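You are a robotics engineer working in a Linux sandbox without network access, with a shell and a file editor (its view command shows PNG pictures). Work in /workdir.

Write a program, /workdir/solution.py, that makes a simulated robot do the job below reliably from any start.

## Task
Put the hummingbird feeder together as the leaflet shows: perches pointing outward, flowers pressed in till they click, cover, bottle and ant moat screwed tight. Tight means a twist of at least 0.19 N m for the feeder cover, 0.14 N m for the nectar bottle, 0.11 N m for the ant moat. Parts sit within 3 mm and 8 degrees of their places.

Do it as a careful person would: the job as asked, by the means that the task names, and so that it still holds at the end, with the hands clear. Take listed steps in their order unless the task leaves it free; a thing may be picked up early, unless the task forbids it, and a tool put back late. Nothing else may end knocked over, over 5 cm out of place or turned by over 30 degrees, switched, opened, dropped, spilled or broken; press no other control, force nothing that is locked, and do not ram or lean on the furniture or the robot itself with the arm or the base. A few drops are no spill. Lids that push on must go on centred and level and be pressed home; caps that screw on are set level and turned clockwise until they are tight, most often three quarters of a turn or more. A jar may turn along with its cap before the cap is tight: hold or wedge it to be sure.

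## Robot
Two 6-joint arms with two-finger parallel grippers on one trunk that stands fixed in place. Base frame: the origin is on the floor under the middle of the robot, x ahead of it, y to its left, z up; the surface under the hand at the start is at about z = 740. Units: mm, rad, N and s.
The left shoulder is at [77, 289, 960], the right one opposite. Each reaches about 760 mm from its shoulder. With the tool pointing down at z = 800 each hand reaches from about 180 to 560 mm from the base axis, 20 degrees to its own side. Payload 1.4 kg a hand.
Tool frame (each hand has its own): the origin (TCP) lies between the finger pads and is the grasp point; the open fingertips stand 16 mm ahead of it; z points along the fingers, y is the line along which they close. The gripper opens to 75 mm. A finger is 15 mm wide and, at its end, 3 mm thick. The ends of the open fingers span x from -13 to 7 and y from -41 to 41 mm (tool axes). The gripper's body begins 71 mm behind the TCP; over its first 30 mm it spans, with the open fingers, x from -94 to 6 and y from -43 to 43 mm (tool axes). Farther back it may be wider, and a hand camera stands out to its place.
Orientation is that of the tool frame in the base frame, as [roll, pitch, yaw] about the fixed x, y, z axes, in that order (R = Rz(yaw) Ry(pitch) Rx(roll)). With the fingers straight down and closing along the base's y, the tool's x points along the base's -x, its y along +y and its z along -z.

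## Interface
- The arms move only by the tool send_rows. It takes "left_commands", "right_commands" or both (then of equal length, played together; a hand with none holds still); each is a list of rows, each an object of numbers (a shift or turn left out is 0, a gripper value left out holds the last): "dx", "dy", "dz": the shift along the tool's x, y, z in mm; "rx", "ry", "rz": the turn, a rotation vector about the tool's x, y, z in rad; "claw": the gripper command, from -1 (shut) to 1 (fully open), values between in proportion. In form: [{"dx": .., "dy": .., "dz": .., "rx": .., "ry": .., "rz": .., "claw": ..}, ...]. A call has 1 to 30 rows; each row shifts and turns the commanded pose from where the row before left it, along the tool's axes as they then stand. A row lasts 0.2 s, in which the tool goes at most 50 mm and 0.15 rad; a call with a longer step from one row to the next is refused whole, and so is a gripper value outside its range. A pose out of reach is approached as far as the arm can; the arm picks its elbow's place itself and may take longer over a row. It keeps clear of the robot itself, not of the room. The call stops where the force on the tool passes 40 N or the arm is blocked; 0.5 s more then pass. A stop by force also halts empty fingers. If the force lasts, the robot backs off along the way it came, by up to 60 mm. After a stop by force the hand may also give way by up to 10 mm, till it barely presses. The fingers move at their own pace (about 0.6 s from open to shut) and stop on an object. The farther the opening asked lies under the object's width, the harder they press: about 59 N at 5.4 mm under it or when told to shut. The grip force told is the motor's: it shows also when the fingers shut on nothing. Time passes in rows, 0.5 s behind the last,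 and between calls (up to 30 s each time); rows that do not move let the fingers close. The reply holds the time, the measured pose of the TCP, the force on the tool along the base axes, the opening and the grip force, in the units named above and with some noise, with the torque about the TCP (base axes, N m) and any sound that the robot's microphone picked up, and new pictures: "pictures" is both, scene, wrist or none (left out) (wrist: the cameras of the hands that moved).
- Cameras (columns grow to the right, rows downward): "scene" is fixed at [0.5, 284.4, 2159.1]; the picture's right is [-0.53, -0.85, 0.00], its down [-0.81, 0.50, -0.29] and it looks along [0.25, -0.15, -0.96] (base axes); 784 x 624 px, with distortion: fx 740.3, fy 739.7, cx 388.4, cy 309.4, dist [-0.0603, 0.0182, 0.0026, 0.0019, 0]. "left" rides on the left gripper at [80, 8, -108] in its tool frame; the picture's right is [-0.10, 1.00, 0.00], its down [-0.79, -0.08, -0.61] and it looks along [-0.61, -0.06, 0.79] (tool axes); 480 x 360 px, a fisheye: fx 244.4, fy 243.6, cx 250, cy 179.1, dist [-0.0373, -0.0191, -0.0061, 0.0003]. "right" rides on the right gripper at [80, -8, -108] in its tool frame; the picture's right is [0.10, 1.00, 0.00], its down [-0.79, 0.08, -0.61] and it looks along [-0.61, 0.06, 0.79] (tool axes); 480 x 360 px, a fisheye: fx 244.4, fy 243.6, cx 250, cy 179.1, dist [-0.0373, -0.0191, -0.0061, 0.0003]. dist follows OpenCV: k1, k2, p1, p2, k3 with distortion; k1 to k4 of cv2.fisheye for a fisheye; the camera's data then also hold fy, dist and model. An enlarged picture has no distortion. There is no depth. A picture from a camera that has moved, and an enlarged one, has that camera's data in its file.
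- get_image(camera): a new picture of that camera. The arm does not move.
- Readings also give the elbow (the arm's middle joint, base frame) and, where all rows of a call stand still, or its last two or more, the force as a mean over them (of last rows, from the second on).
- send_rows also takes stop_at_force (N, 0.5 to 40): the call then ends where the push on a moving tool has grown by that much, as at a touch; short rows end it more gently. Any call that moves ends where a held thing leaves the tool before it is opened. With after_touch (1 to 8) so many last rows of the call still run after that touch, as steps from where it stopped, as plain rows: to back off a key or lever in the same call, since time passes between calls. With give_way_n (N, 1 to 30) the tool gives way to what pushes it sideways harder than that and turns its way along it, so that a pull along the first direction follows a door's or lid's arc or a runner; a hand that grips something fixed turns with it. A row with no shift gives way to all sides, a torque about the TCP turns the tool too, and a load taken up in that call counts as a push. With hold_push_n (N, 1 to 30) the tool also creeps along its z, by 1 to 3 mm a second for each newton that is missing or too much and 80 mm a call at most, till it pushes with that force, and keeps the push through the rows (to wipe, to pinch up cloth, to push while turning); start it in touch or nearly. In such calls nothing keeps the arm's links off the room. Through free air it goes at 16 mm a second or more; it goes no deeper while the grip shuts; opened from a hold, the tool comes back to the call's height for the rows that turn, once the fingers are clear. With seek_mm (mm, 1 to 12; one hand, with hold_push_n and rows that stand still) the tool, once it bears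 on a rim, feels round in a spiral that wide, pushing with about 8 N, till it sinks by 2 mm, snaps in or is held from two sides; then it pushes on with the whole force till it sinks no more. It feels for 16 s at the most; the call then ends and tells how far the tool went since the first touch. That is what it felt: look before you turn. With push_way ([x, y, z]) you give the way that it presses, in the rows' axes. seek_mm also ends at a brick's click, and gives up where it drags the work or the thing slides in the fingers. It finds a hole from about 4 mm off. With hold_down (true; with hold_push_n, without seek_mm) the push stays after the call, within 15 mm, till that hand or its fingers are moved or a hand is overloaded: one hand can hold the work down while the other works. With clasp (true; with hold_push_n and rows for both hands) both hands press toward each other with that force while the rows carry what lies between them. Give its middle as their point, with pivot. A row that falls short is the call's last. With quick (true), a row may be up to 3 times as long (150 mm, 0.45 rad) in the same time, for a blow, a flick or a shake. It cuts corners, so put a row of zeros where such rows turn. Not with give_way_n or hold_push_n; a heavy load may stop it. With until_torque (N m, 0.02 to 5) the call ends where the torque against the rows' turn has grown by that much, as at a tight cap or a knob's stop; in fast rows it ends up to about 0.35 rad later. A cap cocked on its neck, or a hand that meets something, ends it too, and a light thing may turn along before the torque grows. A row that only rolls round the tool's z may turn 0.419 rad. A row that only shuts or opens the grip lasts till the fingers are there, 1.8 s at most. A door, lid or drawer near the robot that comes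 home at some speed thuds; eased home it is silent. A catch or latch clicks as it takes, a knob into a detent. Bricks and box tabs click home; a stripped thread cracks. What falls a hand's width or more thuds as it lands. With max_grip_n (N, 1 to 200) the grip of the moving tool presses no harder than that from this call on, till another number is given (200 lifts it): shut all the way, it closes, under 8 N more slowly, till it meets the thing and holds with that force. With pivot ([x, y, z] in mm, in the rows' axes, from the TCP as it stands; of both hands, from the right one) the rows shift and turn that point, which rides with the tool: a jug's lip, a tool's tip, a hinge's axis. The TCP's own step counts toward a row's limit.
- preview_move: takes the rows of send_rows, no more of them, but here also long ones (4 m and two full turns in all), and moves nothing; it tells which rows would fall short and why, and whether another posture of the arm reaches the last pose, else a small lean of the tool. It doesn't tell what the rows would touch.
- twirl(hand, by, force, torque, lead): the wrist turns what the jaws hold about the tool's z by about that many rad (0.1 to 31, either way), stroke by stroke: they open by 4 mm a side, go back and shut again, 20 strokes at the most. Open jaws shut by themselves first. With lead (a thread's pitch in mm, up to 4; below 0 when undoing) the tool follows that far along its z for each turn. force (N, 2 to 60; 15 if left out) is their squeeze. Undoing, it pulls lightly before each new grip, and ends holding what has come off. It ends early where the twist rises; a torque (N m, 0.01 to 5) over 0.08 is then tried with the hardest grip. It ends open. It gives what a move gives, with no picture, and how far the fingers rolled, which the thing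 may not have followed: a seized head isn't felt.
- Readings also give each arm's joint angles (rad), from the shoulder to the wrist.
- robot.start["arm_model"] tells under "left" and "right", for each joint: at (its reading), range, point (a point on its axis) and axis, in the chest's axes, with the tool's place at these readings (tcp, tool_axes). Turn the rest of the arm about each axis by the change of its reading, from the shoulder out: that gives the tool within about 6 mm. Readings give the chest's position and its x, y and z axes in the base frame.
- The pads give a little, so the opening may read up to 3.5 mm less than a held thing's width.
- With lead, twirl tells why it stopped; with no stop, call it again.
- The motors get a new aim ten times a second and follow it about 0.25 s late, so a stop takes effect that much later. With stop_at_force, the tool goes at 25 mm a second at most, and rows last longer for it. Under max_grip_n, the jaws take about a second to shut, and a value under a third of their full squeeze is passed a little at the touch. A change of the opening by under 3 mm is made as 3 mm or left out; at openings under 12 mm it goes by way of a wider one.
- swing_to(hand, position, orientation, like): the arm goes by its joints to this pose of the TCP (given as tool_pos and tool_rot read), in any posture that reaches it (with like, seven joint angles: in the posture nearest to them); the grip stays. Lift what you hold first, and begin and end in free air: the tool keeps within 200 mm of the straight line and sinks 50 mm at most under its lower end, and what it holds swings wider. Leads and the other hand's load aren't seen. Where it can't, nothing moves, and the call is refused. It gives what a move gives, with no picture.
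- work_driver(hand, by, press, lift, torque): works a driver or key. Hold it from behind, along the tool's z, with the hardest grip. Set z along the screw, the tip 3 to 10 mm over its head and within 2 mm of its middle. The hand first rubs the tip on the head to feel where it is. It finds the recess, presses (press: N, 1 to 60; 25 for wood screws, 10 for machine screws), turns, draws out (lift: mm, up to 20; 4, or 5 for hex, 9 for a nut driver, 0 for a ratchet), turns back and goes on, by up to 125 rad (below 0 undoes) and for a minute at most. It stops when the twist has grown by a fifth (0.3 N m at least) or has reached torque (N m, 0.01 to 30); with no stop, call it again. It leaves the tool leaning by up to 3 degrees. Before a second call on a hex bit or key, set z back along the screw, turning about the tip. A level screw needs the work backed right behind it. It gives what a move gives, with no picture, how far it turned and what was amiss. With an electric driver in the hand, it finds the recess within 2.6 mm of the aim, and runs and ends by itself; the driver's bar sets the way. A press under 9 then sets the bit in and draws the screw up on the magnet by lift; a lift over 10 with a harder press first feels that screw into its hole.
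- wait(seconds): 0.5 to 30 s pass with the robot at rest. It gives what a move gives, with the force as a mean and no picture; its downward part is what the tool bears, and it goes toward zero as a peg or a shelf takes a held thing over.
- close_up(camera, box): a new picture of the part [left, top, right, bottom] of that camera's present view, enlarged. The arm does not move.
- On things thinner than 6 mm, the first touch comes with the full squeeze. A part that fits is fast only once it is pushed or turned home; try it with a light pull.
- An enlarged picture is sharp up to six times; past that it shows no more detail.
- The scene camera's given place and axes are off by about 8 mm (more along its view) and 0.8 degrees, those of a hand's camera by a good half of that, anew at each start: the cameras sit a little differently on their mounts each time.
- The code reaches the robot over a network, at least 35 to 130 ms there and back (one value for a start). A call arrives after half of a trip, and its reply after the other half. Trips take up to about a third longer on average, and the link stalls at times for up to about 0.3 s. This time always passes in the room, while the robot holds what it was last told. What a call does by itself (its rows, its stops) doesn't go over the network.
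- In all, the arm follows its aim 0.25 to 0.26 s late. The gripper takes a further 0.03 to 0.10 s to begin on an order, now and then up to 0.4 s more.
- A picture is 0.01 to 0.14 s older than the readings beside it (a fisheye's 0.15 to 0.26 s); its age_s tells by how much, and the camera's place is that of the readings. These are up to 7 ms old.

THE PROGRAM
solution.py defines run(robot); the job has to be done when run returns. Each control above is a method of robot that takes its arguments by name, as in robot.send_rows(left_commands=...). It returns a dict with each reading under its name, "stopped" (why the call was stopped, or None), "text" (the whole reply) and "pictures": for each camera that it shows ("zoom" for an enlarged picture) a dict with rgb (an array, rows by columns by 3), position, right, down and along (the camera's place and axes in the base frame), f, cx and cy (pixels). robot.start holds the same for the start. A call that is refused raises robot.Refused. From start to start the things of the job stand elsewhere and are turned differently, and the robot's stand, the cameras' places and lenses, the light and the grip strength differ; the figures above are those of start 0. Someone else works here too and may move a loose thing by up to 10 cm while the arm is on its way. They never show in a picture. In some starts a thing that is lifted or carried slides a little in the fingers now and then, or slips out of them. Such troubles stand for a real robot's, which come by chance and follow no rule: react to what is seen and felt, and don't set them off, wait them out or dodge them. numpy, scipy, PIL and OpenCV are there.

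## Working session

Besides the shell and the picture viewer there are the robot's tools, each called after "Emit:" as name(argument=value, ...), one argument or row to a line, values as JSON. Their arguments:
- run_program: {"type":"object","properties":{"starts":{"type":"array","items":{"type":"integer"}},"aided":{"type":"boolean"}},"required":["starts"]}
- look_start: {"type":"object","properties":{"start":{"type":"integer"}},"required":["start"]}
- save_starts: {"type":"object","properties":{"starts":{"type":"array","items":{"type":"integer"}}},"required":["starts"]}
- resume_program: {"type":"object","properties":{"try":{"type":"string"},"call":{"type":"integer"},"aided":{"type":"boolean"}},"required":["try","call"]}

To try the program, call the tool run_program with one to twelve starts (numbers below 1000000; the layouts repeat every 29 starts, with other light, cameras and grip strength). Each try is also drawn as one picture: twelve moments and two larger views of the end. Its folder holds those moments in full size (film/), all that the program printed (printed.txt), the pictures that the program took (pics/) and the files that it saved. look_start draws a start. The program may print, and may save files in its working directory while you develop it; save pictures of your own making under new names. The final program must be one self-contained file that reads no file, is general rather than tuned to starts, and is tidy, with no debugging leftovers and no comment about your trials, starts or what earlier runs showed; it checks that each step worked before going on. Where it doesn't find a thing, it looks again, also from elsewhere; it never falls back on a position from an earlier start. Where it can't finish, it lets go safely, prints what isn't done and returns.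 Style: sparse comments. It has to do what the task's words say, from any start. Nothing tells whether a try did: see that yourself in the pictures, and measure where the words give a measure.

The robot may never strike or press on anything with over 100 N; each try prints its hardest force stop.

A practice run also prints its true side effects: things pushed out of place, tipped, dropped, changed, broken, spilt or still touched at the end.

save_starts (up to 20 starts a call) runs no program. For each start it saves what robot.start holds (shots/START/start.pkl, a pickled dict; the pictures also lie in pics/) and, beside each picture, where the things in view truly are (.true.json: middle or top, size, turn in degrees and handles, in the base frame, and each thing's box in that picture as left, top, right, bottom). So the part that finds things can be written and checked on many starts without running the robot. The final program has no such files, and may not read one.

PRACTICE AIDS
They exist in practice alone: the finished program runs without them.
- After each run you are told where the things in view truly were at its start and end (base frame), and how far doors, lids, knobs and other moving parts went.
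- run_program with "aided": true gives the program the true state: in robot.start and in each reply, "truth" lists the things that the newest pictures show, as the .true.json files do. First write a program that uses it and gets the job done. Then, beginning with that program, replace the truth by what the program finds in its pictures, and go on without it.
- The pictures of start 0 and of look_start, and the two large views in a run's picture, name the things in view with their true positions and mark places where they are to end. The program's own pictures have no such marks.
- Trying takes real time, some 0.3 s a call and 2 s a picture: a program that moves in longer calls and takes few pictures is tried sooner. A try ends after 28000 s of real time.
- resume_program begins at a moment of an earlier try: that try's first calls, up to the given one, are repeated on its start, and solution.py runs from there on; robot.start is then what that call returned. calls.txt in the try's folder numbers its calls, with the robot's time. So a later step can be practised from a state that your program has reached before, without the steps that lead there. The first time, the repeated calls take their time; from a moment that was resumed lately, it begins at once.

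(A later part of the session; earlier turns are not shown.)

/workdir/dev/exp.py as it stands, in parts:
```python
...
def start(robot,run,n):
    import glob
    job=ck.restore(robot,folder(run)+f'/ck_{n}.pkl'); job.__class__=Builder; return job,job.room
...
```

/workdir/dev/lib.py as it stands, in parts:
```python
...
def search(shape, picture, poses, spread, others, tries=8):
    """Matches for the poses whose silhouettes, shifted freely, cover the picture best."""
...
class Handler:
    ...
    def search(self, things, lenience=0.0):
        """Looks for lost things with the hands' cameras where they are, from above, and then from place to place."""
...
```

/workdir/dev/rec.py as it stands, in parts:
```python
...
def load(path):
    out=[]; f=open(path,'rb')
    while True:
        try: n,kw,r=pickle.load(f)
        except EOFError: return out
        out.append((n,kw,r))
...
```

Emit:
run_program(
  starts=[221,222,224,229,231,225,207,223,226,204,205,206],
)

```text
start 221: the program ran to its end; ended at 1633 s after 904 calls; force stops 0; side effects: none; picture: runs/050_start221/film.png
truly, at the start (base frame, mm): feeder basin middle [495.0, 100.0, 754.0], turned -90.0 degrees; perch middle [592.0, 311.0, 746.0], turned -162.0 degrees; perch middle [307.0, 471.0, 746.0], turned -111.0 degrees; perch middle [307.0, 343.0, 746.0], turned -76.0 degrees; perch middle [580.0, 235.0, 746.0], turned -176.0 degrees; perch middle [613.0, 409.0, 746.0], turned 137.0 degrees; feeder cover middle [345.0, -143.0, 756.0], turned -119.0 degrees; feeding flower middle [525.0, 222.0, 750.0], turned 113.0 degrees; feeding flower middle [314.0, 200.0, 750.0], turned -109.0 degrees; feeding flower middle [607.0, 132.0, 750.0], turned -102.0 degrees; feeding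 flower middle [401.0, 558.0, 750.0], turned -97.0 degrees; feeding flower middle [304.0, 76.0, 750.0], turned 168.0 degrees; nectar bottle middle [566.0, -263.0, 768.0], turned -143.0 degrees; ant moat middle [522.0, -46.0, 762.0], turned 88.0 degrees; drying board middle [450.0, 390.0, 750.0], turned -90.0 degrees; bottle block middle [550.0, -150.0, 755.0], turned -90.0 degrees
truly, at the end (base frame, mm): feeder basin middle [348.0, 23.0, 754.0], turned 79.0 degrees; perch middle [432.0, 6.0, 757.0], turned -11.0 degrees; perch middle [260.0, -14.0, 757.0], turned -155.0 degrees; perch middle [353.0, -67.0, 757.0], turned -83.0 degrees; perch middle [281.0, 90.0, 757.0], turned 134.0 degrees; perch middle [387.0, 103.0, 757.0], turned 61.0 degrees; feeder cover middle [343.0, 24.0, 776.0], turned -59.0 degrees; feeding flower middle [310.0, 53.0, 776.0], turned 15.0 degrees; feeding flower middle [360.0, 64.0, 776.0], turned 115.0 degrees; feeding flower middle [386.0, 20.0, 776.0], turned 148.0 degrees; feeding flower middle [305.0, 1.0, 776.0], turned 118.0 degrees; feeding flower middle [352.0, -19.0, 776.0], turned 131.0 degrees; nectar bottle middle [343.0, 24.0, 860.0], turned 64.0 degrees; ant moat middle [343.0, 24.0, 970.0], turned -173.0 degrees; drying board middle [450.0, 390.0, 750.0], turned -90.0 degrees
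Setback: the flower is not where it was
The feeder is put together.

start 222: the program ran to its end; ended at 1687 s after 994 calls; force stops 0; side effects: none; picture: runs/050_start222/film.png
truly, at the start (base frame, mm): feeder basin middle [495.0, 150.0, 754.0], turned -90.0 degrees; perch middle [575.0, 278.0, 746.0], turned -127.0 degrees; perch middle [315.0, 217.0, 746.0], turned -10.0 degrees; perch middle [331.0, 131.0, 746.0], turned -151.0 degrees; perch middle [624.0, 133.0, 746.0], turned -152.0 degrees; perch middle [292.0, 340.0, 746.0], turned -107.0 degrees; feeder cover middle [397.0, -116.0, 756.0], turned 97.0 degrees; feeding flower middle [585.0, 394.0, 750.0], turned 41.0 degrees; feeding flower middle [359.0, 583.0, 750.0], turned -7.0 degrees; feeding flower middle [364.0, 487.0, 750.0], turned 158.0 degrees; feeding flower middle [538.0, 385.0, 750.0], turned 171.0 degrees; feeding flower middle [362.0, 358.0, 750.0], turned -173.0 degrees; nectar bottle middle [475.0, -267.0, 768.0], turned 43.0 degrees; ant moat middle [313.0, 33.0, 762.0], turned 123.0 degrees; bottle block middle [550.0, -100.0, 755.0], turned -90.0 degrees; drying board middle [450.0, 440.0, 750.0], turned -90.0 degrees
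truly, at the end (base frame, mm): feeder basin middle [381.0, -168.0, 754.0], turned 11.0 degrees; perch middle [471.0, -174.0, 757.0], turned -7.0 degrees; perch middle [418.0, -80.0, 757.0], turned 66.0 degrees; perch middle [301.0, -208.0, 757.0], turned -150.0 degrees; perch middle [398.0, -252.0, 757.0], turned -78.0 degrees; perch middle [313.0, -102.0, 757.0], turned 138.0 degrees; feeder cover middle [380.0, -163.0, 776.0], turned -133.0 degrees; feeding flower middle [348.0, -133.0, 776.0], turned 42.0 degrees; feeding flower middle [342.0, -185.0, 776.0], turned 143.0 degrees; feeding flower middle [389.0, -206.0, 776.0], turned 150.0 degrees; feeding flower middle [424.0, -168.0, 776.0], turned 41.0 degrees; feeding flower middle [398.0, -123.0, 776.0], turned -69.0 degrees; nectar bottle middle [380.0, -163.0, 860.0], turned 9.0 degrees; ant moat middle [380.0, -163.0, 970.0], turned 123.0 degrees; drying board middle [450.0, 440.0, 750.0], turned -90.0 degrees
Setback: the hand did not get to the perch
Setback: the flower is not where it was
Setback: the right arm cannot reach so far
The feeder is put together.

start 224: the program ran to its end; ended at 1651 s after 921 calls; force stops 0; side effects: none; picture: runs/050_start224/film.png
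truly, at the start (base frame, mm): feeder basin middle [512.0, 56.0, 754.0], turned 20.0 degrees; perch middle [291.0, 178.0, 746.0], turned 110.0 degrees; perch middle [681.0, 92.0, 746.0], turned 16.0 degrees; perch middle [298.0, 77.0, 746.0], turned -70.0 degrees; perch middle [661.0, 285.0, 746.0], turned 178.0 degrees; perch middle [317.0, 329.0, 746.0], turned 170.0 degrees; feeder cover middle [385.0, -157.0, 756.0], turned 84.0 degrees; feeding flower middle [349.0, 233.0, 750.0], turned 51.0 degrees; feeding flower middle [455.0, 524.0, 751.0], turned -165.0 degrees; feeding flower middle [362.0, 492.0, 750.0], turned 130.0 degrees; feeding flower middle [286.0, 6.0, 750.0], turned 130.0 degrees; feeding flower middle [357.0, 123.0, 750.0], turned -71.0 degrees; nectar bottle middle [400.0, -344.0, 768.0], turned 108.0 degrees; ant moat middle [663.0, -165.0, 762.0], turned -117.0 degrees; bottle block middle [550.0, -200.0, 755.0], turned -90.0 degrees; drying board middle [450.0, 340.0, 750.0], turned -90.0 degrees
truly, at the end (base frame, mm): feeder basin middle [358.0, -144.0, 754.0], turned -142.0 degrees; perch middle [449.0, -173.0, 757.0], turned -16.0 degrees; perch middle [365.0, -239.0, 757.0], turned -87.0 degrees; perch middle [305.0, -77.0, 757.0], turned 128.0 degrees; perch middle [412.0, -73.0, 757.0], turned 56.0 degrees; perch middle [276.0, -180.0, 757.0], turned -160.0 degrees; feeder cover middle [361.0, -148.0, 776.0], turned 151.0 degrees; feeding flower middle [405.0, -157.0, 776.0], turned 28.0 degrees; feeding flower middle [321.0, -167.0, 776.0], turned -121.0 degrees; feeding flower middle [367.0, -192.0, 776.0], turned -83.0 degrees; feeding flower middle [331.0, -116.0, 776.0], turned 18.0 degrees; feeding flower middle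 [383.0, -110.0, 776.0], turned 169.0 degrees; nectar bottle middle [361.0, -148.0, 860.0], turned 18.0 degrees; ant moat middle [361.0, -148.0, 970.0], turned 88.0 degrees; drying board middle [450.0, 340.0, 750.0], turned -90.0 degrees
Setback: the right arm was stopped: stopped in row 5 (right hand): the held thing left the tool; the commanded pose is now the measured one
The feeder is put together.

start 229: the program ran to its end; ended at 1641 s after 899 calls; force stops 0; side effects: none; picture: runs/050_start229/film.png
truly, at the start (base frame, mm): feeder basin middle [485.0, -21.0, 754.0], turned 1.0 degrees; perch middle [350.0, 379.0, 746.0], turned -96.0 degrees; perch middle [540.0, 455.0, 746.0], turned 100.0 degrees; perch middle [409.0, 170.0, 746.0], turned -2.0 degrees; perch middle [369.0, 302.0, 746.0], turned 157.0 degrees; perch middle [555.0, -159.0, 746.0], turned 50.0 degrees; feeder cover middle [411.0, -326.0, 756.0], turned 172.0 degrees; feeding flower middle [617.0, 311.0, 750.0], turned -110.0 degrees; feeding flower middle [344.0, 137.0, 750.0], turned 77.0 degrees; feeding flower middle [335.0, -55.0, 750.0], turned -105.0 degrees; feeding flower middle [590.0, 239.0, 750.0], turned 140.0 degrees; feeding flower middle [633.0, 168.0, 750.0], turned 101.0 degrees; nectar bottle middle [616.0, -395.0, 768.0], turned 147.0 degrees; ant moat middle [664.0, -47.0, 762.0], turned -145.0 degrees; bottle block middle [607.0, -283.0, 755.0], turned -111.0 degrees; drying board middle [500.0, 240.0, 750.0], turned -90.0 degrees
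truly, at the end (base frame, mm): feeder basin middle [429.0, -117.0, 754.0], turned 83.0 degrees; perch middle [441.0, -206.0, 757.0], turned -79.0 degrees; perch middle [357.0, -55.0, 757.0], turned 137.0 degrees; perch middle [514.0, -127.0, 757.0], turned -6.0 degrees; perch middle [344.0, -161.0, 757.0], turned -151.0 degrees; perch middle [462.0, -34.0, 757.0], turned 67.0 degrees; feeder cover middle [424.0, -117.0, 776.0], turned -40.0 degrees; feeding flower middle [447.0, -154.0, 776.0], turned 6.0 degrees; feeding flower middle [427.0, -73.0, 776.0], turned -157.0 degrees; feeding flower middle [383.0, -100.0, 776.0], turned -113.0 degrees; feeding flower middle [395.0, -150.0, 776.0], turned 19.0 degrees; feeding flower middle [466.0, -106.0, 776.0], turned -32.0 degrees; nectar bottle middle [424.0, -117.0, 860.0], turned -121.0 degrees; ant moat middle [424.0, -117.0, 970.0], turned 95.0 degrees; drying board middle [501.0, 240.0, 750.0], turned -90.0 degrees
Setback: the flower is not where it was
The feeder is put together.

start 231: the program ran to its end; ended at 1531 s after 819 calls; force stops 0; side effects: none; picture: runs/050_start231/film.png
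truly, at the start (base frame, mm): feeder basin middle [499.0, -63.0, 754.0], turned -85.0 degrees; perch middle [621.0, 128.0, 746.0], turned 21.0 degrees; perch middle [300.0, 369.0, 746.0], turned -178.0 degrees; perch middle [429.0, 377.0, 746.0], turned -114.0 degrees; perch middle [339.0, -17.0, 746.0], turned -150.0 degrees; perch middle [326.0, 54.0, 746.0], turned -144.0 degrees; feeder cover middle [420.0, -322.0, 756.0], turned 92.0 degrees; feeding flower middle [352.0, 240.0, 750.0], turned -121.0 degrees; feeding flower middle [499.0, 352.0, 750.0], turned 68.0 degrees; feeding flower middle [532.0, 67.0, 750.0], turned -60.0 degrees; feeding flower middle [630.0, -36.0, 750.0], turned -11.0 degrees; feeding flower middle [305.0, 139.0, 750.0], turned -29.0 degrees; nectar bottle middle [727.0, -461.0, 768.0], turned -62.0 degrees; ant moat middle [579.0, -448.0, 762.0], turned -9.0 degrees; drying board middle [450.0, 190.0, 750.0], turned -90.0 degrees; bottle block middle [619.0, -323.0, 755.0], turned -97.0 degrees
truly, at the end (base frame, mm): feeder basin middle [375.0, -121.0, 754.0], turned -134.0 degrees; perch middle [314.0, -62.0, 757.0], turned 136.0 degrees; perch middle [469.0, -138.0, 757.0], turned -8.0 degrees; perch middle [419.0, -43.0, 757.0], turned 63.0 degrees; perch middle [299.0, -168.0, 757.0], turned -151.0 degrees; perch middle [395.0, -215.0, 757.0], turned -80.0 degrees; feeder cover middle [379.0, -125.0, 776.0], turned 2.0 degrees; feeding flower middle [421.0, -137.0, 776.0], turned 40.0 degrees; feeding flower middle [381.0, -169.0, 776.0], turned 136.0 degrees; feeding flower middle [404.0, -89.0, 776.0], turned 168.0 degrees; feeding flower middle [338.0, -140.0, 776.0], turned 64.0 degrees; feeding flower middle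 [352.0, -91.0, 776.0], turned -25.0 degrees; nectar bottle middle [379.0, -125.0, 860.0], turned 174.0 degrees; ant moat middle [379.0, -125.0, 970.0], turned -115.0 degrees; drying board middle [450.0, 190.0, 750.0], turned -90.0 degrees; bottle block middle [619.0, -323.0, 755.0], turned -97.0 degrees
The feeder is put together.

start 225: the program ran to its end; ended at 1858 s after 1078 calls; force stops 0; side effects: none; picture: runs/050_start225/film.png
truly, at the start (base frame, mm): feeder basin middle [609.0, -29.0, 754.0], turned -51.0 degrees; perch middle [438.0, 368.0, 746.0], turned 90.0 degrees; perch middle [455.0, 146.0, 746.0], turned 16.0 degrees; perch middle [660.0, 393.0, 746.0], turned -49.0 degrees; perch middle [479.0, 443.0, 754.0], turned -75.0 degrees; perch middle [418.0, -39.0, 746.0], turned -163.0 degrees; feeder cover middle [454.0, -261.0, 756.0], turned -19.0 degrees; feeding flower middle [455.0, 263.0, 750.0], turned 148.0 degrees; feeding flower middle [679.0, 240.0, 750.0], turned 113.0 degrees; feeding flower middle [426.0, 30.0, 750.0], turned -42.0 degrees; feeding flower middle [530.0, 456.0, 750.0], turned -152.0 degrees; feeding flower middle [446.0, 85.0, 750.0], turned -14.0 degrees; nectar bottle middle [736.0, -447.0, 768.0], turned 29.0 degrees; ant moat middle [480.0, -457.0, 762.0], turned 125.0 degrees; bottle block middle [602.0, -278.0, 755.0], turned -93.0 degrees; drying board middle [550.0, 290.0, 750.0], turned -90.0 degrees
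truly, at the end (base frame, mm): feeder basin middle [459.0, -161.0, 754.0], turned 78.0 degrees; perch middle [393.0, -93.0, 757.0], turned 133.0 degrees; perch middle [543.0, -179.0, 757.0], turned -12.0 degrees; perch middle [371.0, -198.0, 757.0], turned -156.0 degrees; perch middle [499.0, -81.0, 757.0], turned 60.0 degrees; perch middle [464.0, -251.0, 757.0], turned -84.0 degrees; feeder cover middle [454.0, -160.0, 776.0], turned -122.0 degrees; feeding flower middle [465.0, -118.0, 776.0], turned -159.0 degrees; feeding flower middle [498.0, -157.0, 776.0], turned 16.0 degrees; feeding flower middle [417.0, -137.0, 776.0], turned 35.0 degrees; feeding flower middle [471.0, -201.0, 776.0], turned 53.0 degrees; feeding flower middle [420.0, -189.0, 776.0], turned -69.0 degrees; nectar bottle middle [454.0, -160.0, 860.0], turned 44.0 degrees; ant moat middle [454.0, -160.0, 970.0], turned 123.0 degrees; drying board middle [550.0, 290.0, 750.0], turned -90.0 degrees; bottle block middle [602.0, -278.0, 755.0], turned -93.0 degrees
Setback: the left hand met something
Setback: the left arm cannot reach so far
The feeder is put together.

start 207: the program ran to its end; ended at 1557 s after 823 calls; force stops 0; side effects: none; picture: runs/050_start207/film.png
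truly, at the start (base frame, mm): feeder basin middle [441.0, -101.0, 754.0], turned -87.0 degrees; perch middle [363.0, 290.0, 746.0], turned -103.0 degrees; perch middle [670.0, 199.0, 746.0], turned -81.0 degrees; perch middle [421.0, 33.0, 746.0], turned -109.0 degrees; perch middle [401.0, 155.0, 746.0], turned -28.0 degrees; perch middle [676.0, 137.0, 746.0], turned 71.0 degrees; feeder cover middle [682.0, -535.0, 756.0], turned 34.0 degrees; feeding flower middle [425.0, 231.0, 752.0], turned 49.0 degrees; feeding flower middle [610.0, 283.0, 750.0], turned -70.0 degrees; feeding flower middle [559.0, 394.0, 750.0], turned 72.0 degrees; feeding flower middle [335.0, 138.0, 750.0], turned 174.0 degrees; feeding flower middle [581.0, 138.0, 750.0], turned -9.0 degrees; nectar bottle middle [633.0, -253.0, 768.0], turned 171.0 degrees; ant moat middle [417.0, -413.0, 762.0], turned -39.0 degrees; bottle block middle [623.0, -341.0, 755.0], turned -89.0 degrees; drying board middle [500.0, 240.0, 750.0], turned -90.0 degrees
truly, at the end (base frame, mm): feeder basin middle [408.0, -138.0, 754.0], turned 147.0 degrees; perch middle [320.0, -176.0, 757.0], turned -159.0 degrees; perch middle [410.0, -234.0, 757.0], turned -87.0 degrees; perch middle [493.0, -166.0, 757.0], turned -15.0 degrees; perch middle [347.0, -72.0, 757.0], turned 129.0 degrees; perch middle [454.0, -66.0, 757.0], turned 57.0 degrees; feeder cover middle [405.0, -143.0, 776.0], turned -88.0 degrees; feeding flower middle [441.0, -167.0, 776.0], turned 22.0 degrees; feeding flower middle [393.0, -185.0, 776.0], turned 175.0 degrees; feeding flower middle [361.0, -144.0, 776.0], turned -122.0 degrees; feeding flower middle [440.0, -116.0, 776.0], turned -85.0 degrees; feeding flower middle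 [390.0, -101.0, 776.0], turned -142.0 degrees; nectar bottle middle [405.0, -143.0, 860.0], turned -133.0 degrees; ant moat middle [405.0, -143.0, 970.0], turned -116.0 degrees; drying board middle [500.0, 240.0, 750.0], turned -90.0 degrees; bottle block middle [623.0, -341.0, 755.0], turned -89.0 degrees
The feeder is put together.

start 223: the program ran to its end; ended at 1448 s after 778 calls; force stops 0; side effects: none; picture: runs/050_start223/film.png
truly, at the start (base frame, mm): feeder basin middle [373.0, -131.0, 754.0], turned -3.0 degrees; perch middle [309.0, 223.0, 746.0], turned -72.0 degrees; perch middle [611.0, 50.0, 746.0], turned -82.0 degrees; perch middle [520.0, 260.0, 755.0], turned -176.0 degrees; perch middle [318.0, 294.0, 746.0], turned -67.0 degrees; perch middle [302.0, 8.0, 746.0], turned -80.0 degrees; feeder cover middle [377.0, -373.0, 756.0], turned 49.0 degrees; feeding flower middle [482.0, 66.0, 750.0], turned 166.0 degrees; feeding flower middle [483.0, 416.0, 750.0], turned -146.0 degrees; feeding flower middle [568.0, 153.0, 750.0], turned -44.0 degrees; feeding flower middle [362.0, 429.0, 750.0], turned 74.0 degrees; feeding flower middle [553.0, 336.0, 750.0], turned 95.0 degrees; nectar bottle middle [628.0, -45.0, 768.0], turned -146.0 degrees; ant moat middle [517.0, -411.0, 762.0], turned -70.0 degrees; drying board middle [450.0, 240.0, 750.0], turned -92.0 degrees; bottle block middle [550.0, -300.0, 755.0], turned -90.0 degrees
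truly, at the end (base frame, mm): feeder basin middle [403.0, -158.0, 754.0], turned -101.0 degrees; perch middle [319.0, -143.0, 757.0], turned 170.0 degrees; perch middle [490.0, -120.0, 757.0], turned 26.0 degrees; perch middle [472.0, -225.0, 757.0], turned -46.0 degrees; perch middle [366.0, -239.0, 757.0], turned -118.0 degrees; perch middle [396.0, -69.0, 757.0], turned 98.0 degrees; feeder cover middle [409.0, -159.0, 776.0], turned -7.0 degrees; feeding flower middle [439.0, -127.0, 776.0], turned 70.0 degrees; feeding flower middle [366.0, -167.0, 776.0], turned -142.0 degrees; feeding flower middle [388.0, -120.0, 776.0], turned -12.0 degrees; feeding flower middle [403.0, -203.0, 776.0], turned 45.0 degrees; feeding flower middle [449.0, -178.0, 776.0], turned -33.0 degrees; nectar bottle middle [409.0, -159.0, 860.0], turned -81.0 degrees; ant moat middle [409.0, -159.0, 970.0], turned 151.0 degrees; drying board middle [450.0, 240.0, 750.0], turned -92.0 degrees; bottle block middle [550.0, -300.0, 755.0], turned -90.0 degrees
Setback: no way was found to take the perch to its place
The feeder is put together.

start 226: the program ran to its end; ended at 1705 s after 917 calls; force stops 0; side effects: none; picture: runs/050_start226/film.png
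truly, at the start (base frame, mm): feeder basin middle [476.0, -14.0, 754.0], turned -156.0 degrees; perch middle [528.0, 142.0, 755.0], turned 70.0 degrees; perch middle [392.0, 207.0, 746.0], turned -99.0 degrees; perch middle [442.0, 468.0, 746.0], turned -117.0 degrees; perch middle [766.0, 248.0, 746.0], turned 34.0 degrees; perch middle [410.0, 368.0, 746.0], turned -88.0 degrees; feeder cover middle [485.0, -223.0, 756.0], turned -84.0 degrees; feeding flower middle [640.0, 120.0, 750.0], turned 98.0 degrees; feeding flower middle [473.0, 212.0, 750.0], turned -23.0 degrees; feeding flower middle [587.0, 462.0, 750.0], turned -116.0 degrees; feeding flower middle [382.0, 137.0, 750.0], turned 52.0 degrees; feeding flower middle [665.0, 172.0, 750.0], turned 89.0 degrees; nectar bottle middle [684.0, -93.0, 768.0], turned -113.0 degrees; ant moat middle [519.0, -362.0, 762.0], turned 166.0 degrees; drying board middle [550.0, 290.0, 750.0], turned -90.0 degrees; bottle block middle [650.0, -250.0, 755.0], turned -90.0 degrees
truly, at the end (base frame, mm): feeder basin middle [433.0, -158.0, 754.0], turned 160.0 degrees; perch middle [457.0, -250.0, 757.0], turned -73.0 degrees; perch middle [359.0, -107.0, 757.0], turned 144.0 degrees; perch middle [356.0, -214.0, 757.0], turned -145.0 degrees; perch middle [522.0, -165.0, 757.0], turned -2.0 degrees; perch middle [462.0, -77.0, 757.0], turned 70.0 degrees; feeder cover middle [431.0, -163.0, 776.0], turned 33.0 degrees; feeding flower middle [390.0, -147.0, 776.0], turned 146.0 degrees; feeding flower middle [473.0, -151.0, 776.0], turned -93.0 degrees; feeding flower middle [404.0, -197.0, 776.0], turned -172.0 degrees; feeding flower middle [433.0, -119.0, 776.0], turned -103.0 degrees; feeding flower middle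 [455.0, -199.0, 776.0], turned -72.0 degrees; nectar bottle middle [431.0, -163.0, 860.0], turned -141.0 degrees; ant moat middle [431.0, -163.0, 970.0], turned 179.0 degrees; drying board middle [550.0, 290.0, 750.0], turned -90.0 degrees
Setback: no way was found to take the perch to its place
Setback: the feeder has come too near the block
The feeder is put together.

start 204: the program ran to its end; ended at 1671 s after 883 calls; force stops 0; side effects: none; picture: runs/050_start204/film.png
truly, at the start (base frame, mm): feeder basin middle [540.0, -44.0, 754.0], turned -79.0 degrees; perch middle [387.0, 34.0, 746.0], turned -84.0 degrees; perch middle [340.0, 139.0, 746.0], turned -39.0 degrees; perch middle [581.0, 466.0, 746.0], turned 72.0 degrees; perch middle [328.0, -68.0, 746.0], turned 144.0 degrees; perch middle [621.0, 138.0, 746.0], turned 39.0 degrees; feeder cover middle [390.0, -247.0, 756.0], turned -70.0 degrees; feeding flower middle [368.0, 414.0, 750.0], turned -27.0 degrees; feeding flower middle [410.0, 189.0, 762.0], turned -44.0 degrees; feeding flower middle [408.0, -86.0, 750.0], turned -88.0 degrees; feeding flower middle [340.0, 260.0, 750.0], turned -147.0 degrees; feeding flower middle [522.0, -178.0, 750.0], turned 88.0 degrees; nectar bottle middle [694.0, -297.0, 768.0], turned 33.0 degrees; ant moat middle [502.0, -474.0, 762.0], turned -124.0 degrees; drying board middle [450.0, 240.0, 750.0], turned -90.0 degrees; bottle block middle [599.0, -362.0, 755.0], turned -83.0 degrees
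truly, at the end (base frame, mm): feeder basin middle [385.0, -57.0, 754.0], turned -101.0 degrees; perch middle [301.0, -41.0, 757.0], turned 170.0 degrees; perch middle [454.0, -124.0, 757.0], turned -45.0 degrees; perch middle [379.0, 33.0, 757.0], turned 98.0 degrees; perch middle [348.0, -138.0, 757.0], turned -118.0 degrees; perch middle [473.0, -18.0, 757.0], turned 26.0 degrees; feeder cover middle [391.0, -58.0, 776.0], turned -121.0 degrees; feeding flower middle [408.0, -98.0, 776.0], turned 41.0 degrees; feeding flower middle [401.0, -15.0, 776.0], turned -154.0 degrees; feeding flower middle [358.0, -87.0, 776.0], turned -174.0 degrees; feeding flower middle [435.0, -54.0, 776.0], turned -167.0 degrees; feeding flower middle [353.0, -35.0, 776.0], turned -172.0 degrees; nectar bottle middle [391.0, -58.0, 860.0], turned -95.0 degrees; ant moat middle [391.0, -58.0, 970.0], turned -114.0 degrees; drying board middle [450.0, 240.0, 750.0], turned -90.0 degrees; bottle block middle [599.0, -362.0, 755.0], turned -83.0 degrees
Setback: the bottle is not where it was
Setback: the right hand met something
The feeder is put together.

start 205: the program ran to its end; ended at 1414 s after 773 calls; force stops 0; side effects: none; picture: runs/050_start205/film.png
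truly, at the start (base frame, mm): feeder basin middle [472.0, 32.0, 754.0], turned -151.0 degrees; perch middle [329.0, 561.0, 746.0], turned 121.0 degrees; perch middle [248.0, 433.0, 746.0], turned -118.0 degrees; perch middle [269.0, 97.0, 746.0], turned -57.0 degrees; perch middle [565.0, 274.0, 746.0], turned 23.0 degrees; perch middle [265.0, 196.0, 746.0], turned 51.0 degrees; feeder cover middle [343.0, -212.0, 756.0], turned -105.0 degrees; feeding flower middle [516.0, 442.0, 750.0], turned 45.0 degrees; feeding flower middle [253.0, 367.0, 750.0], turned 100.0 degrees; feeding flower middle [491.0, 506.0, 750.0], turned -52.0 degrees; feeding flower middle [519.0, 183.0, 750.0], turned -19.0 degrees; feeding flower middle [315.0, 244.0, 750.0], turned 2.0 degrees; nectar bottle middle [587.0, -176.0, 768.0], turned 91.0 degrees; ant moat middle [377.0, -377.0, 762.0], turned 106.0 degrees; drying board middle [400.0, 340.0, 750.0], turned -90.0 degrees; bottle block middle [509.0, -165.0, 755.0], turned -94.0 degrees
truly, at the end (base frame, mm): feeder basin middle [301.0, -94.0, 754.0], turned -67.0 degrees; perch middle [395.0, -112.0, 757.0], turned -12.0 degrees; perch middle [315.0, -183.0, 757.0], turned -84.0 degrees; perch middle [246.0, -24.0, 757.0], turned 132.0 degrees; perch middle [223.0, -129.0, 757.0], turned -156.0 degrees; perch middle [352.0, -13.0, 757.0], turned 60.0 degrees; feeder cover middle [306.0, -92.0, 776.0], turned 65.0 degrees; feeding flower middle [263.0, -100.0, 776.0], turned 70.0 degrees; feeding flower middle [346.0, -111.0, 776.0], turned -10.0 degrees; feeding flower middle [301.0, -136.0, 776.0], turned -9.0 degrees; feeding flower middle [285.0, -54.0, 776.0], turned 50.0 degrees; feeding flower middle [336.0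, -60.0, 776.0], turned -22.0 degrees; nectar bottle middle [306.0, -92.0, 860.0], turned 34.0 degrees; ant moat middle [306.0, -92.0, 970.0], turned 130.0 degrees; drying board middle [400.0, 340.0, 750.0], turned -90.0 degrees
The feeder is put together.

start 206: the program ran to its end; ended at 998 s after 694 calls; force stops 0; side effects: none; picture: runs/050_start206/film.png
truly, at the start (base frame, mm): feeder basin middle [545.0, 0.0, 754.0], turned -90.0 degrees; perch middle [366.0, 279.0, 746.0], turned -19.0 degrees; perch middle [640.0, 473.0, 746.0], turned 113.0 degrees; perch middle [343.0, 202.0, 746.0], turned 143.0 degrees; perch middle [614.0, 144.0, 746.0], turned 140.0 degrees; perch middle [649.0, 220.0, 746.0], turned 55.0 degrees; feeder cover middle [401.0, -197.0, 756.0], turned -78.0 degrees; feeding flower middle [372.0, 381.0, 750.0], turned -173.0 degrees; feeding flower middle [415.0, 465.0, 750.0], turned 140.0 degrees; feeding flower middle [404.0, -51.0, 750.0], turned 143.0 degrees; feeding flower middle [425.0, 407.0, 752.0], turned 114.0 degrees; feeding flower middle [580.0, 240.0, 750.0], turned 75.0 degrees; nectar bottle middle [566.0, -159.0, 768.0], turned -80.0 degrees; ant moat middle [436.0, -380.0, 762.0], turned -127.0 degrees; bottle block middle [615.0, -256.0, 755.0], turned -92.0 degrees; drying board middle [500.0, 290.0, 750.0], turned -90.0 degrees
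truly, at the end (base frame, mm): feeder basin middle [376.0, 35.0, 754.0], turned 164.0 degrees; perch middle [466.0, 33.0, 757.0], turned 2.0 degrees; perch middle [406.0, -56.0, 757.0], turned -70.0 degrees; perch middle [401.0, 117.0, 757.0], turned 73.0 degrees; perch middle [299.0, 81.0, 757.0], turned 146.0 degrees; perch middle [303.0, -25.0, 757.0], turned -142.0 degrees; feeder cover middle [375.0, 30.0, 776.0], turned -56.0 degrees; feeding flower middle [419.0, 29.0, 776.0], turned -146.0 degrees; feeding flower middle [390.0, 71.0, 776.0], turned 75.0 degrees; feeding flower middle [339.0, 5.0, 776.0], turned -1.0 degrees; feeding flower middle [340.0, 57.0, 776.0], turned 151.0 degrees; feeding flower middle [387.0, -12.0, 776.0], turned 20.0 degrees; nectar bottle middle [566.0, -159.0, 768.0], turned -80.0 degrees; ant moat middle [436.0, -380.0, 762.0], turned -127.0 degrees; drying board middle [501.0, 290.0, 750.0], turned -91.0 degrees
Setback: the flower is not where it was
Setback: the left hand met something
Setback: the left arm was stopped: stopped in row 6 (left hand): the held thing left the tool; the commanded pose is now the measured one
Not finished: a bottle was not found. Not fitted: bottle, moat.
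```

```bash
cd /workdir; ls runs/050_start206 | head; ls runs/050_start206/pics | wc -l; ls runs/050_start206/pics | head -40; head -60 runs/050_start206/calls.txt | cut -c1-160
```

```text
calls.txt
film
film.png
pics
printed.txt
solution.py
712
000_left.json
000_left.png
000_right.json
000_right.png
000_scene.json
000_scene.png
001_zoom.json
001_zoom.png
002_zoom.json
002_zoom.png
006_scene.json
006_scene.png
007_zoom.json
007_zoom.png
008_zoom.json
008_zoom.png
009_zoom.json
009_zoom.png
010_zoom.json
010_zoom.png
011_zoom.json
011_zoom.png
012_zoom.json
012_zoom.png
013_zoom.json
013_zoom.png
014_zoom.json
014_zoom.png
015_zoom.json
015_zoom.png
016_zoom.json
016_zoom.png
017_zoom.json
017_zoom.png
018_scene.json
018_scene.png
019_zoom.json
019_zoom.png
020_zoom.json
020_zoom.png
1 1.4 s close_up
2 1.7 s close_up
3 4.7 s send_rows
4 8.3 s send_rows
5 8.4 s get_image
6 8.8 s close_up
7 9.4 s close_up
8 9.7 s close_up
9 9.9 s close_up
10 10.1 s close_up
11 10.3 s close_up
12 10.6 s close_up
13 10.8 s close_up
14 11.0 s close_up
15 11.2 s close_up
16 11.4 s close_up
17 11.7 s get_image
18 11.9 s close_up
19 12.6 s close_up
20 12.8 s close_up
21 13.0 s close_up
22 13.5 s close_up
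23 13.7 s close_up
24 13.9 s close_up
25 14.2 s close_up
26 14.4 s close_up
27 14.6 s close_up
28 14.8 s close_up
29 19.0 s send_rows
30 20.4 s send_rows
31 20.6 s get_image
32 20.7 s close_up
33 21.1 s close_up
34 21.5 s close_up
35 21.6 s close_up
36 22.2 s close_up
37 22.8 s close_up
38 23.5 s close_up
39 25.8 s close_up
40 29.0 s close_up
41 29.4 s close_up
42 29.8 s close_up
43 30.2 s close_up
44 30.6 s close_up
45 31.9 s close_up
46 32.9 s close_up
47 34.1 s close_up
48 35.3 s close_up
49 36.1 s close_up
50 44.1 s send_rows
51 45.7 s send_rows
52 48.8 s send_rows
53 48.9 s get_image
54 49.0 s close_up
55 49.5 s close_up
56 49.9 s close_up
57 50.8 s close_up
58 51.6 s close_up
59 55.6 s send_rows
60 59.1 s send_rows
```

View /workdir/runs/050_start206/film.png

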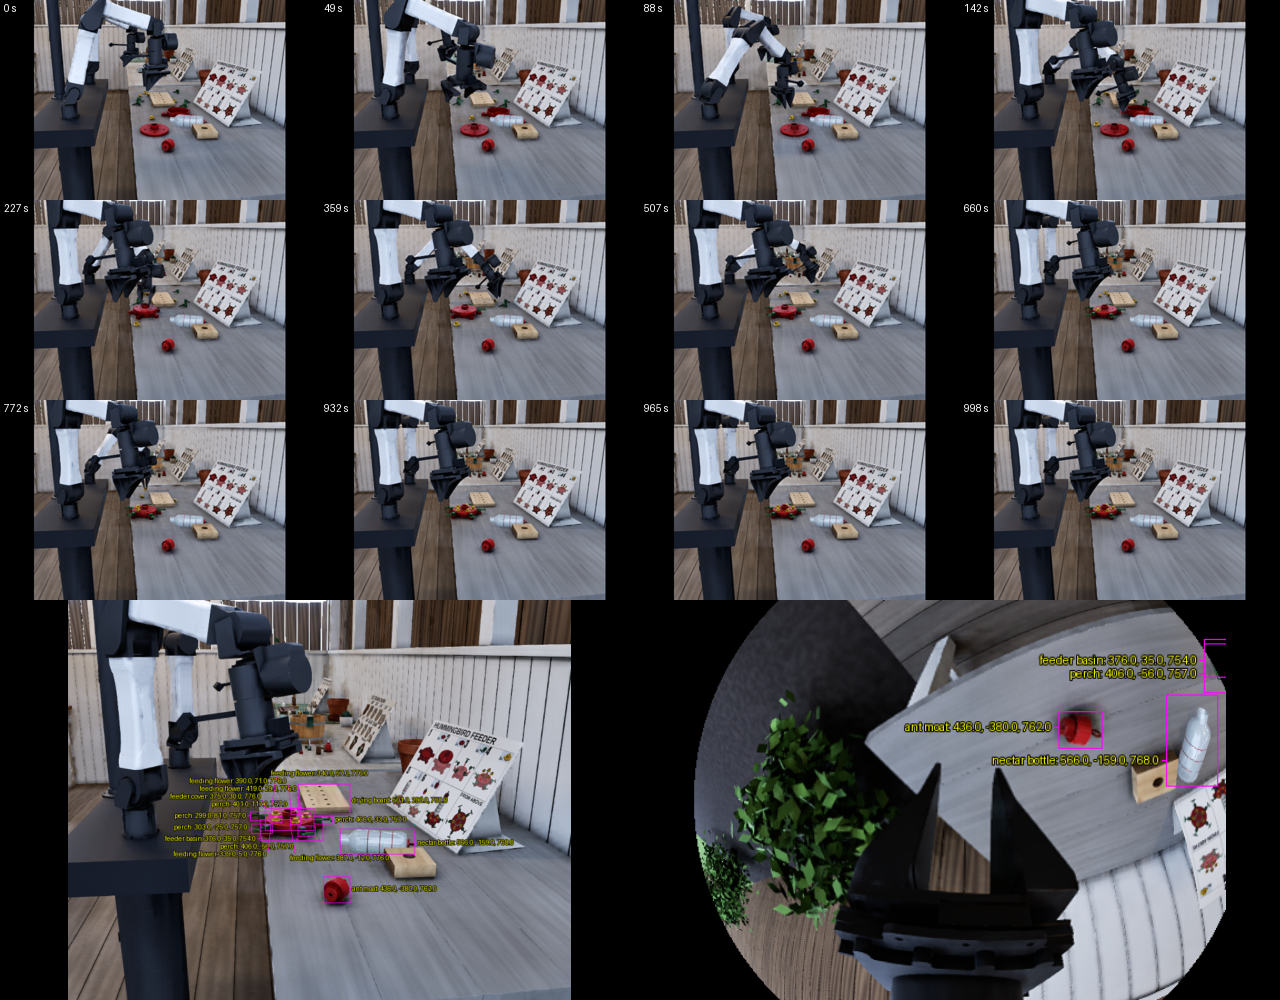

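```bash
cd /workdir; awk '{print $1,$2,$4}' runs/050_start206/calls.txt | sed -n '60,175p' | tr '\n' ';' | sed 's/close_up/z/g; s/send_rows/MOVE/g; s/get_image/IMG/g'; echo; echo; awk '{print $1,$2,$4}' runs/050_start206/calls.txt | sed -n '600,700p' | tr '\n' ';' | sed 's/close_up/z/g; s/send_rows/MOVE/g; s/get_image/IMG/g'; echo; ls runs/050_start206/pics | grep -v zoom | grep png | tr '\n' ' '; cat runs/050_start206/pics/020_zoom.json; cat dev/rp.py; cat dev/rec.py
```

```text
60 59.1 MOVE;61 59.2 IMG;62 59.4 z;63 59.8 z;64 60.3 z;65 61.2 z;66 61.5 z;67 65.5 MOVE;68 65.7 IMG;69 69.2 MOVE;70 69.4 IMG;71 69.5 z;72 73.5 MOVE;73 75.7 MOVE;74 75.9 IMG;75 76.0 z;76 76.8 z;77 77.4 z;78 80.2 MOVE;79 80.3 IMG;80 80.6 IMG;81 87.8 MOVE;82 87.9 z;83 89.1 z;84 91.7 MOVE;85 91.8 z;86 94.2 MOVE;87 94.3 z;88 97.0 MOVE;89 98.3 MOVE;90 100.0 MOVE;91 100.1 z;92 105.4 MOVE;93 105.5 z;94 107.9 MOVE;95 109.5 MOVE;96 110.6 MOVE;97 112.6 MOVE;98 112.7 z;99 116.0 MOVE;100 116.1 z;101 118.7 MOVE;102 118.8 IMG;103 118.9 z;104 125.8 MOVE;105 131.9 MOVE;106 132.0 z;107 134.6 MOVE;108 134.7 z;109 137.0 MOVE;110 139.2 MOVE;111 140.3 MOVE;112 141.9 MOVE;113 142.1 z;114 148.0 MOVE;115 148.2 z;116 150.4 MOVE;117 152.1 MOVE;118 153.1 MOVE;119 155.2 MOVE;120 155.3 z;121 160.9 MOVE;122 166.4 MOVE;123 166.5 z;124 169.0 MOVE;125 169.1 z;126 171.4 MOVE;127 173.7 MOVE;128 175.2 MOVE;129 176.9 MOVE;130 177.0 z;131 182.0 MOVE;132 182.1 z;133 182.3 z;134 184.6 MOVE;135 184.7 z;136 187.1 MOVE;137 187.2 z;138 189.5 MOVE;139 189.7 z;140 192.0 MOVE;141 192.2 z;142 194.5 MOVE;143 196.1 MOVE;144 197.9 MOVE;145 199.8 MOVE;146 200.8 MOVE;147 202.2 MOVE;148 209.0 MOVE;149 210.5 MOVE;150 215.5 MOVE;151 215.6 z;152 217.9 MOVE;153 218.1 z;154 220.4 MOVE;155 222.6 MOVE;156 224.8 MOVE;157 225.9 MOVE;158 227.3 MOVE;159 233.8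 MOVE;160 235.2 MOVE;161 236.2 MOVE;162 236.3 z;163 243.8 MOVE;164 245.1 MOVE;165 245.2 z;166 247.5 MOVE;167 249.8 MOVE;168 251.3 MOVE;169 252.8 MOVE;170 258.0 MOVE;171 259.4 MOVE;172 260.4 MOVE;173 260.6 z;174 266.8 MOVE;175 266.9 z;

600 891.1 z;601 891.4 z;602 898.2 MOVE;603 899.1 MOVE;604 899.2 z;605 899.5 z;606 899.7 z;607 900.0 z;608 900.2 z;609 900.5 z;610 902.9 MOVE;611 903.0 z;612 903.2 z;613 903.5 z;614 905.8 MOVE;615 905.9 z;616 906.2 z;617 906.4 z;618 908.8 MOVE;619 908.9 z;620 909.2 z;621 909.4 z;622 911.8 MOVE;623 913.6 MOVE;624 918.1 MOVE;625 920.0 MOVE;626 921.8 MOVE;627 922.9 MOVE;628 924.7 MOVE;629 924.8 z;630 925.0 z;631 925.2 IMG;632 931.4 MOVE;633 931.5 IMG;634 931.6 z;635 931.9 z;636 932.0 z;637 932.2 z;638 932.5 z;639 932.6 z;640 932.8 z;641 933.1 z;642 933.3 z;643 933.5 z;644 937.6 MOVE;645 937.8 IMG;646 937.9 z;647 938.7 z;648 943.2 MOVE;649 946.7 MOVE;650 946.9 IMG;651 950.4 MOVE;652 950.5 IMG;653 953.8 MOVE;654 954.0 IMG;655 957.2 MOVE;656 959.5 MOVE;657 959.6 IMG;658 959.8 z;659 960.5 z;660 961.6 z;661 964.2 MOVE;662 964.4 IMG;663 964.7 IMG;664 964.9 IMG;665 965.0 z;666 965.2 z;667 965.4 z;668 965.6 z;669 965.8 z;670 966.0 z;671 966.2 z;672 966.5 z;673 966.7 z;674 966.9 z;675 971.1 MOVE;676 971.2 IMG;677 971.4 z;678 972.1 z;679 976.9 MOVE;680 980.5 MOVE;681 980.6 IMG;682 984.0 MOVE;683 984.2 IMG;684 987.6 MOVE;685 987.7 IMG;686 991.0 MOVE;687 993.3 MOVE;688 993.4 IMG;689 993.6 z;690 994.0 z;691 994.8 z;692 997.8 MOVE;693 998.0 IMG;694 998.3 IMG;
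000_left.png 000_right.png 000_scene.png 006_scene.png 018_scene.png 033_left.png 058_right.png 068_left.png 076_scene.png 078_left.png 083_left.png 089_scene.png 090_scene.png 118_right.png 464_scene.png 476_left.png 506_scene.png 518_left.png 682_left.png 684_scene.png 696_left.png 701_left.png 703_scene.png 705_left.png 708_left.png 713_scene.png 714_scene.png 715_scene.png 727_left.png 732_left.png 734_scene.png 736_left.png 739_left.png 744_scene.png 745_scene.png {"position": [279.9, -1255.4, 1198.6], "right": [0.9913, -0.1314, 0.0], "down": [-0.0351, -0.2646, -0.9637], "along": [0.1267, 0.9554, -0.2669], "f": 2034.1, "cx": 17.8, "cy": 86.9, "age_s": 0.085}from exp import *
import lib,sys,io,contextlib,glob
def cks(run): return sorted(int(p.split('_')[-1][:-4]) for p in glob.glob(folder(run)+'/ck_*.pkl'))
class Stop(BaseException): pass
def replay(run,n,quiet=True):
    r=Replay(folder(run)+'/rec.pkl'); c=max(k for k in cks(run) if k<=n); r.log=r.log[:n+1]
    job=ck.restore(r,folder(run)+f'/ck_{c}.pkl'); save=ck.save; ck.save=lambda *a:None
    try:
        with contextlib.redirect_stdout(io.StringIO()) if quiet else contextlib.nullcontext(): job.assemble()
    except EOFError as e: print('at',r.n,e)
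    ck.save=save
    return job
import pickle, time, numpy as np, cv2
class Capped(BaseException): pass
class Rec:
    cap=1700
    def __init__(s,robot): s.robot=robot; s.start=robot.start; s.Refused=robot.Refused; s.n=0; s.f=open('rec.pkl','wb'); s.put('start',{},robot.start); s.truth=None
    def put(s,name,kw,r):
        r=dict(r)
        if 'pictures' in r and r['pictures']: r['pictures']={k:{**v,'rgb':cv2.imencode('.png',v['rgb'])[1]} for k,v in r['pictures'].items()}
        pickle.dump((name,kw,r),s.f); s.f.flush()
    def __getattr__(s,name):
        f=getattr(s.robot,name)
        def call(**kw):
            if s.n>s.cap: raise Capped()
            r=f(**kw); s.n+=1; s.put(name,kw,r)
            if r.get('truth'): s.truth=r['truth']
            return r
        return call
def load(path):
    out=[]; f=open(path,'rb')
    while True:
        try: n,kw,r=pickle.load(f)
        except EOFError: return out
        out.append((n,kw,r))
def dec(r):
    r=dict(r)
    if r.get('pictures'): r['pictures']={k:{**v,'rgb':cv2.imdecode(v['rgb'],-1)} for k,v in r['pictures'].items()}
    return r
class Replay:
    class Refused(Exception): pass
    def __init__(s,path): s.log=load(path); s.start=dec(s.log[0][2]); s.n=0; s.truth=None
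    def __getattr__(s,name):
        def call(**kw):
            s.n+=1
            if s.n>=len(s.log) or s.log[s.n][0]!=name: raise EOFError(f'diverged at {s.n}: {name}')
            return dec(s.log[s.n][2])
        return call
def folder(run):
    import os,glob
    d=f'/workdir/runs/{run}'
    return d if os.path.isdir(d) else sorted(glob.glob(d+'*'))[0]
```

```bash
cd /workdir; python - <<'E'
import json,glob,re
seen={}
for f in glob.glob('runs/*/pics/000_scene.json')+glob.glob('shots/*/pics/*scene.json'):
    d=json.load(open(f)); m=re.search(r'start(\d+)|shots/(\d+)',f); s=int(m.group(1) or m.group(2))
    seen[s]=(d['position'],d['along'],d['f'],d.get('model'))
for s in sorted(seen): print(s,s%29,[round(v) for v in seen[s][0]],[round(v,2) for v in seen[s][1]],seen[s][2:])
E
cd dev; python - <<'E'
import cv2,numpy as np
d='/workdir/runs/050_start206/pics/'
names=['018_scene','020_zoom','021_zoom','022_zoom','033_left','058_right','068_left','078_left','083_left','696_left','701_left','705_left']
ims=[]
for n in names:
    im=cv2.imread(d+n+'.png'); im=cv2.resize(im,(400,300)); cv2.putText(im,n,(4,14),0,0.5,(255,255,0),1); ims.append(im)
cv2.imwrite('/workdir/pics/m.png',np.vstack([np.hstack(ims[i:i+4]) for i in range(0,12,4)]))
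E
```

```text
0 0 [0, 284, 2159] [0.25, -0.15, -0.96] (740.3, 'radial')
1 1 [224, 9, 1882] [0.2, 0.01, -0.98] (609.1, 'radial')
2 2 [88, 157, 2210] [0.19, -0.03, -0.98] (790.9, 'radial')
3 3 [44, 136, 1826] [0.37, -0.08, -0.93] (697.7, 'radial')
4 4 [166, -281, 1856] [0.34, 0.2, -0.92] (535.5, 'radial')
5 5 [248, 30, 1793] [0.14, 0.11, -0.98] (524.9, 'radial')
6 6 [192, -73, 1905] [0.11, 0.09, -0.99] (616.2, 'radial')
7 7 [182, 435, 1819] [0.22, -0.23, -0.95] (568.2, 'radial')
8 8 [211, 29, 1898] [0.16, -0.07, -0.98] (613.0, 'radial')
9 9 [184, -226, 1861] [0.21, 0.2, -0.96] (683.1, 'radial')
10 10 [107, 51, 2243] [0.22, 0.03, -0.98] (790.9, 'radial')
11 11 [217, -10, 1887] [0.1, -0.01, -1.0] (589.8, 'radial')
12 12 [98, 27, 2183] [0.22, 0.02, -0.97] (790.9, 'radial')
13 13 [219, -143, 1837] [0.17, 0.24, -0.96] (585.9, 'radial')
14 14 [61, 299, 2157] [0.25, -0.16, -0.95] (790.9, 'radial')
15 15 [-42, 1283, 2009] [0.26, -0.68, -0.69] (790.9, 'radial')
16 16 [202, 117, 1903] [0.23, -0.06, -0.97] (621.5, 'radial')
17 17 [323, 166, 1881] [0.13, -0.07, -0.99] (657.2, 'radial')
18 18 [98, -920, 1541] [0.32, 0.76, -0.57] (790.9, 'radial')
19 19 [275, -48, 1810] [0.17, 0.13, -0.98] (543.0, 'radial')
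20 20 [230, 102, 1834] [0.13, -0.11, -0.99] (579.5, 'radial')
21 21 [64, -100, 2175] [0.2, 0.18, -0.96] (779.2, 'radial')
22 22 [189, -152, 2212] [0.25, 0.13, -0.96] (728.7, 'radial')
23 23 [54, 209, 2171] [0.3, -0.08, -0.95] (790.9, 'radial')
24 24 [103, -96, 2192] [0.24, 0.11, -0.97] (790.9, 'radial')
25 25 [186, -193, 1804] [0.22, 0.23, -0.95] (586.3, 'radial')
26 26 [108, -128, 2188] [0.24, 0.09, -0.97] (790.9, 'radial')
27 27 [281, 201, 1856] [0.24, -0.09, -0.97] (599.8, 'radial')
28 28 [168, -765, 1534] [0.38, 0.64, -0.67] (675.9, 'radial')
29 0 [56, -177, 2190] [0.21, 0.15, -0.96] (790.9, 'radial')
30 1 [178, -111, 1864] [0.27, 0.12, -0.95] (634.5, 'radial')
58 0 [174, -69, 1865] [0.17, 0.11, -0.98] (593.7, 'radial')
116 0 [-212, 1018, 2172] [0.36, -0.54, -0.76] (790.9, 'radial')
122 6 [97, -12, 1891] [0.23, 0.04, -0.97] (613.4, 'radial')
123 7 [65, 389, 2176] [0.26, -0.14, -0.96] (790.9, 'radial')
124 8 [56, -234, 1840] [0.33, 0.17, -0.93] (650.7, 'radial')
125 9 [36, -60, 2202] [0.29, 0.03, -0.96] (775.1, 'radial')
126 10 [100, 138, 2241] [0.22, -0.01, -0.98] (790.9, 'radial')
127 11 [83, 747, 1453] [0.23, -0.68, -0.7] (631.7, 'radial')
128 12 [102, 358, 2145] [0.17, -0.21, -0.96] (684.8, 'radial')
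129 13 [61, -221, 2151] [0.24, 0.24, -0.94] (790.9, 'radial')
130 14 [45, 325, 2146] [0.24, -0.17, -0.96] (723.8, 'radial')
131 15 [78, -256, 2140] [0.24, 0.22, -0.95] (790.9, 'radial')
133 17 [514, 911, 1453] [0.01, -0.73, -0.68] (568.0, 'radial')
204 1 [46, 291, 2160] [0.31, -0.19, -0.93] (790.9, 'radial')
205 2 [194, -63, 1864] [0.18, 0.18, -0.97] (573.1, 'radial')
206 3 [280, -1255, 1199] [0.13, 0.96, -0.27] (790.9, 'radial')
207 4 [268, 94, 1884] [0.23, -0.11, -0.97] (565.7, 'radial')
221 18 [72, -55, 1752] [0.26, 0.15, -0.95] (615.0, 'radial')
222 19 [276, 120, 1830] [0.12, 0.05, -0.99] (586.5, 'radial')
223 20 [371, 357, 1787] [0.04, -0.33, -0.94] (520.9, 'radial')
224 21 [117, -82, 2189] [0.15, 0.15, -0.98] (760.2, 'radial')
225 22 [275, 0, 1878] [0.21, 0.02, -0.98] (562.1, 'radial')
226 23 [286, 162, 1880] [0.17, -0.04, -0.99] (596.1, 'radial')
229 26 [319, 66, 1876] [0.12, -0.09, -0.99] (580.6, 'radial')
231 28 [172, -181, 1854] [0.25, 0.17, -0.95] (562.3, 'radial')
```

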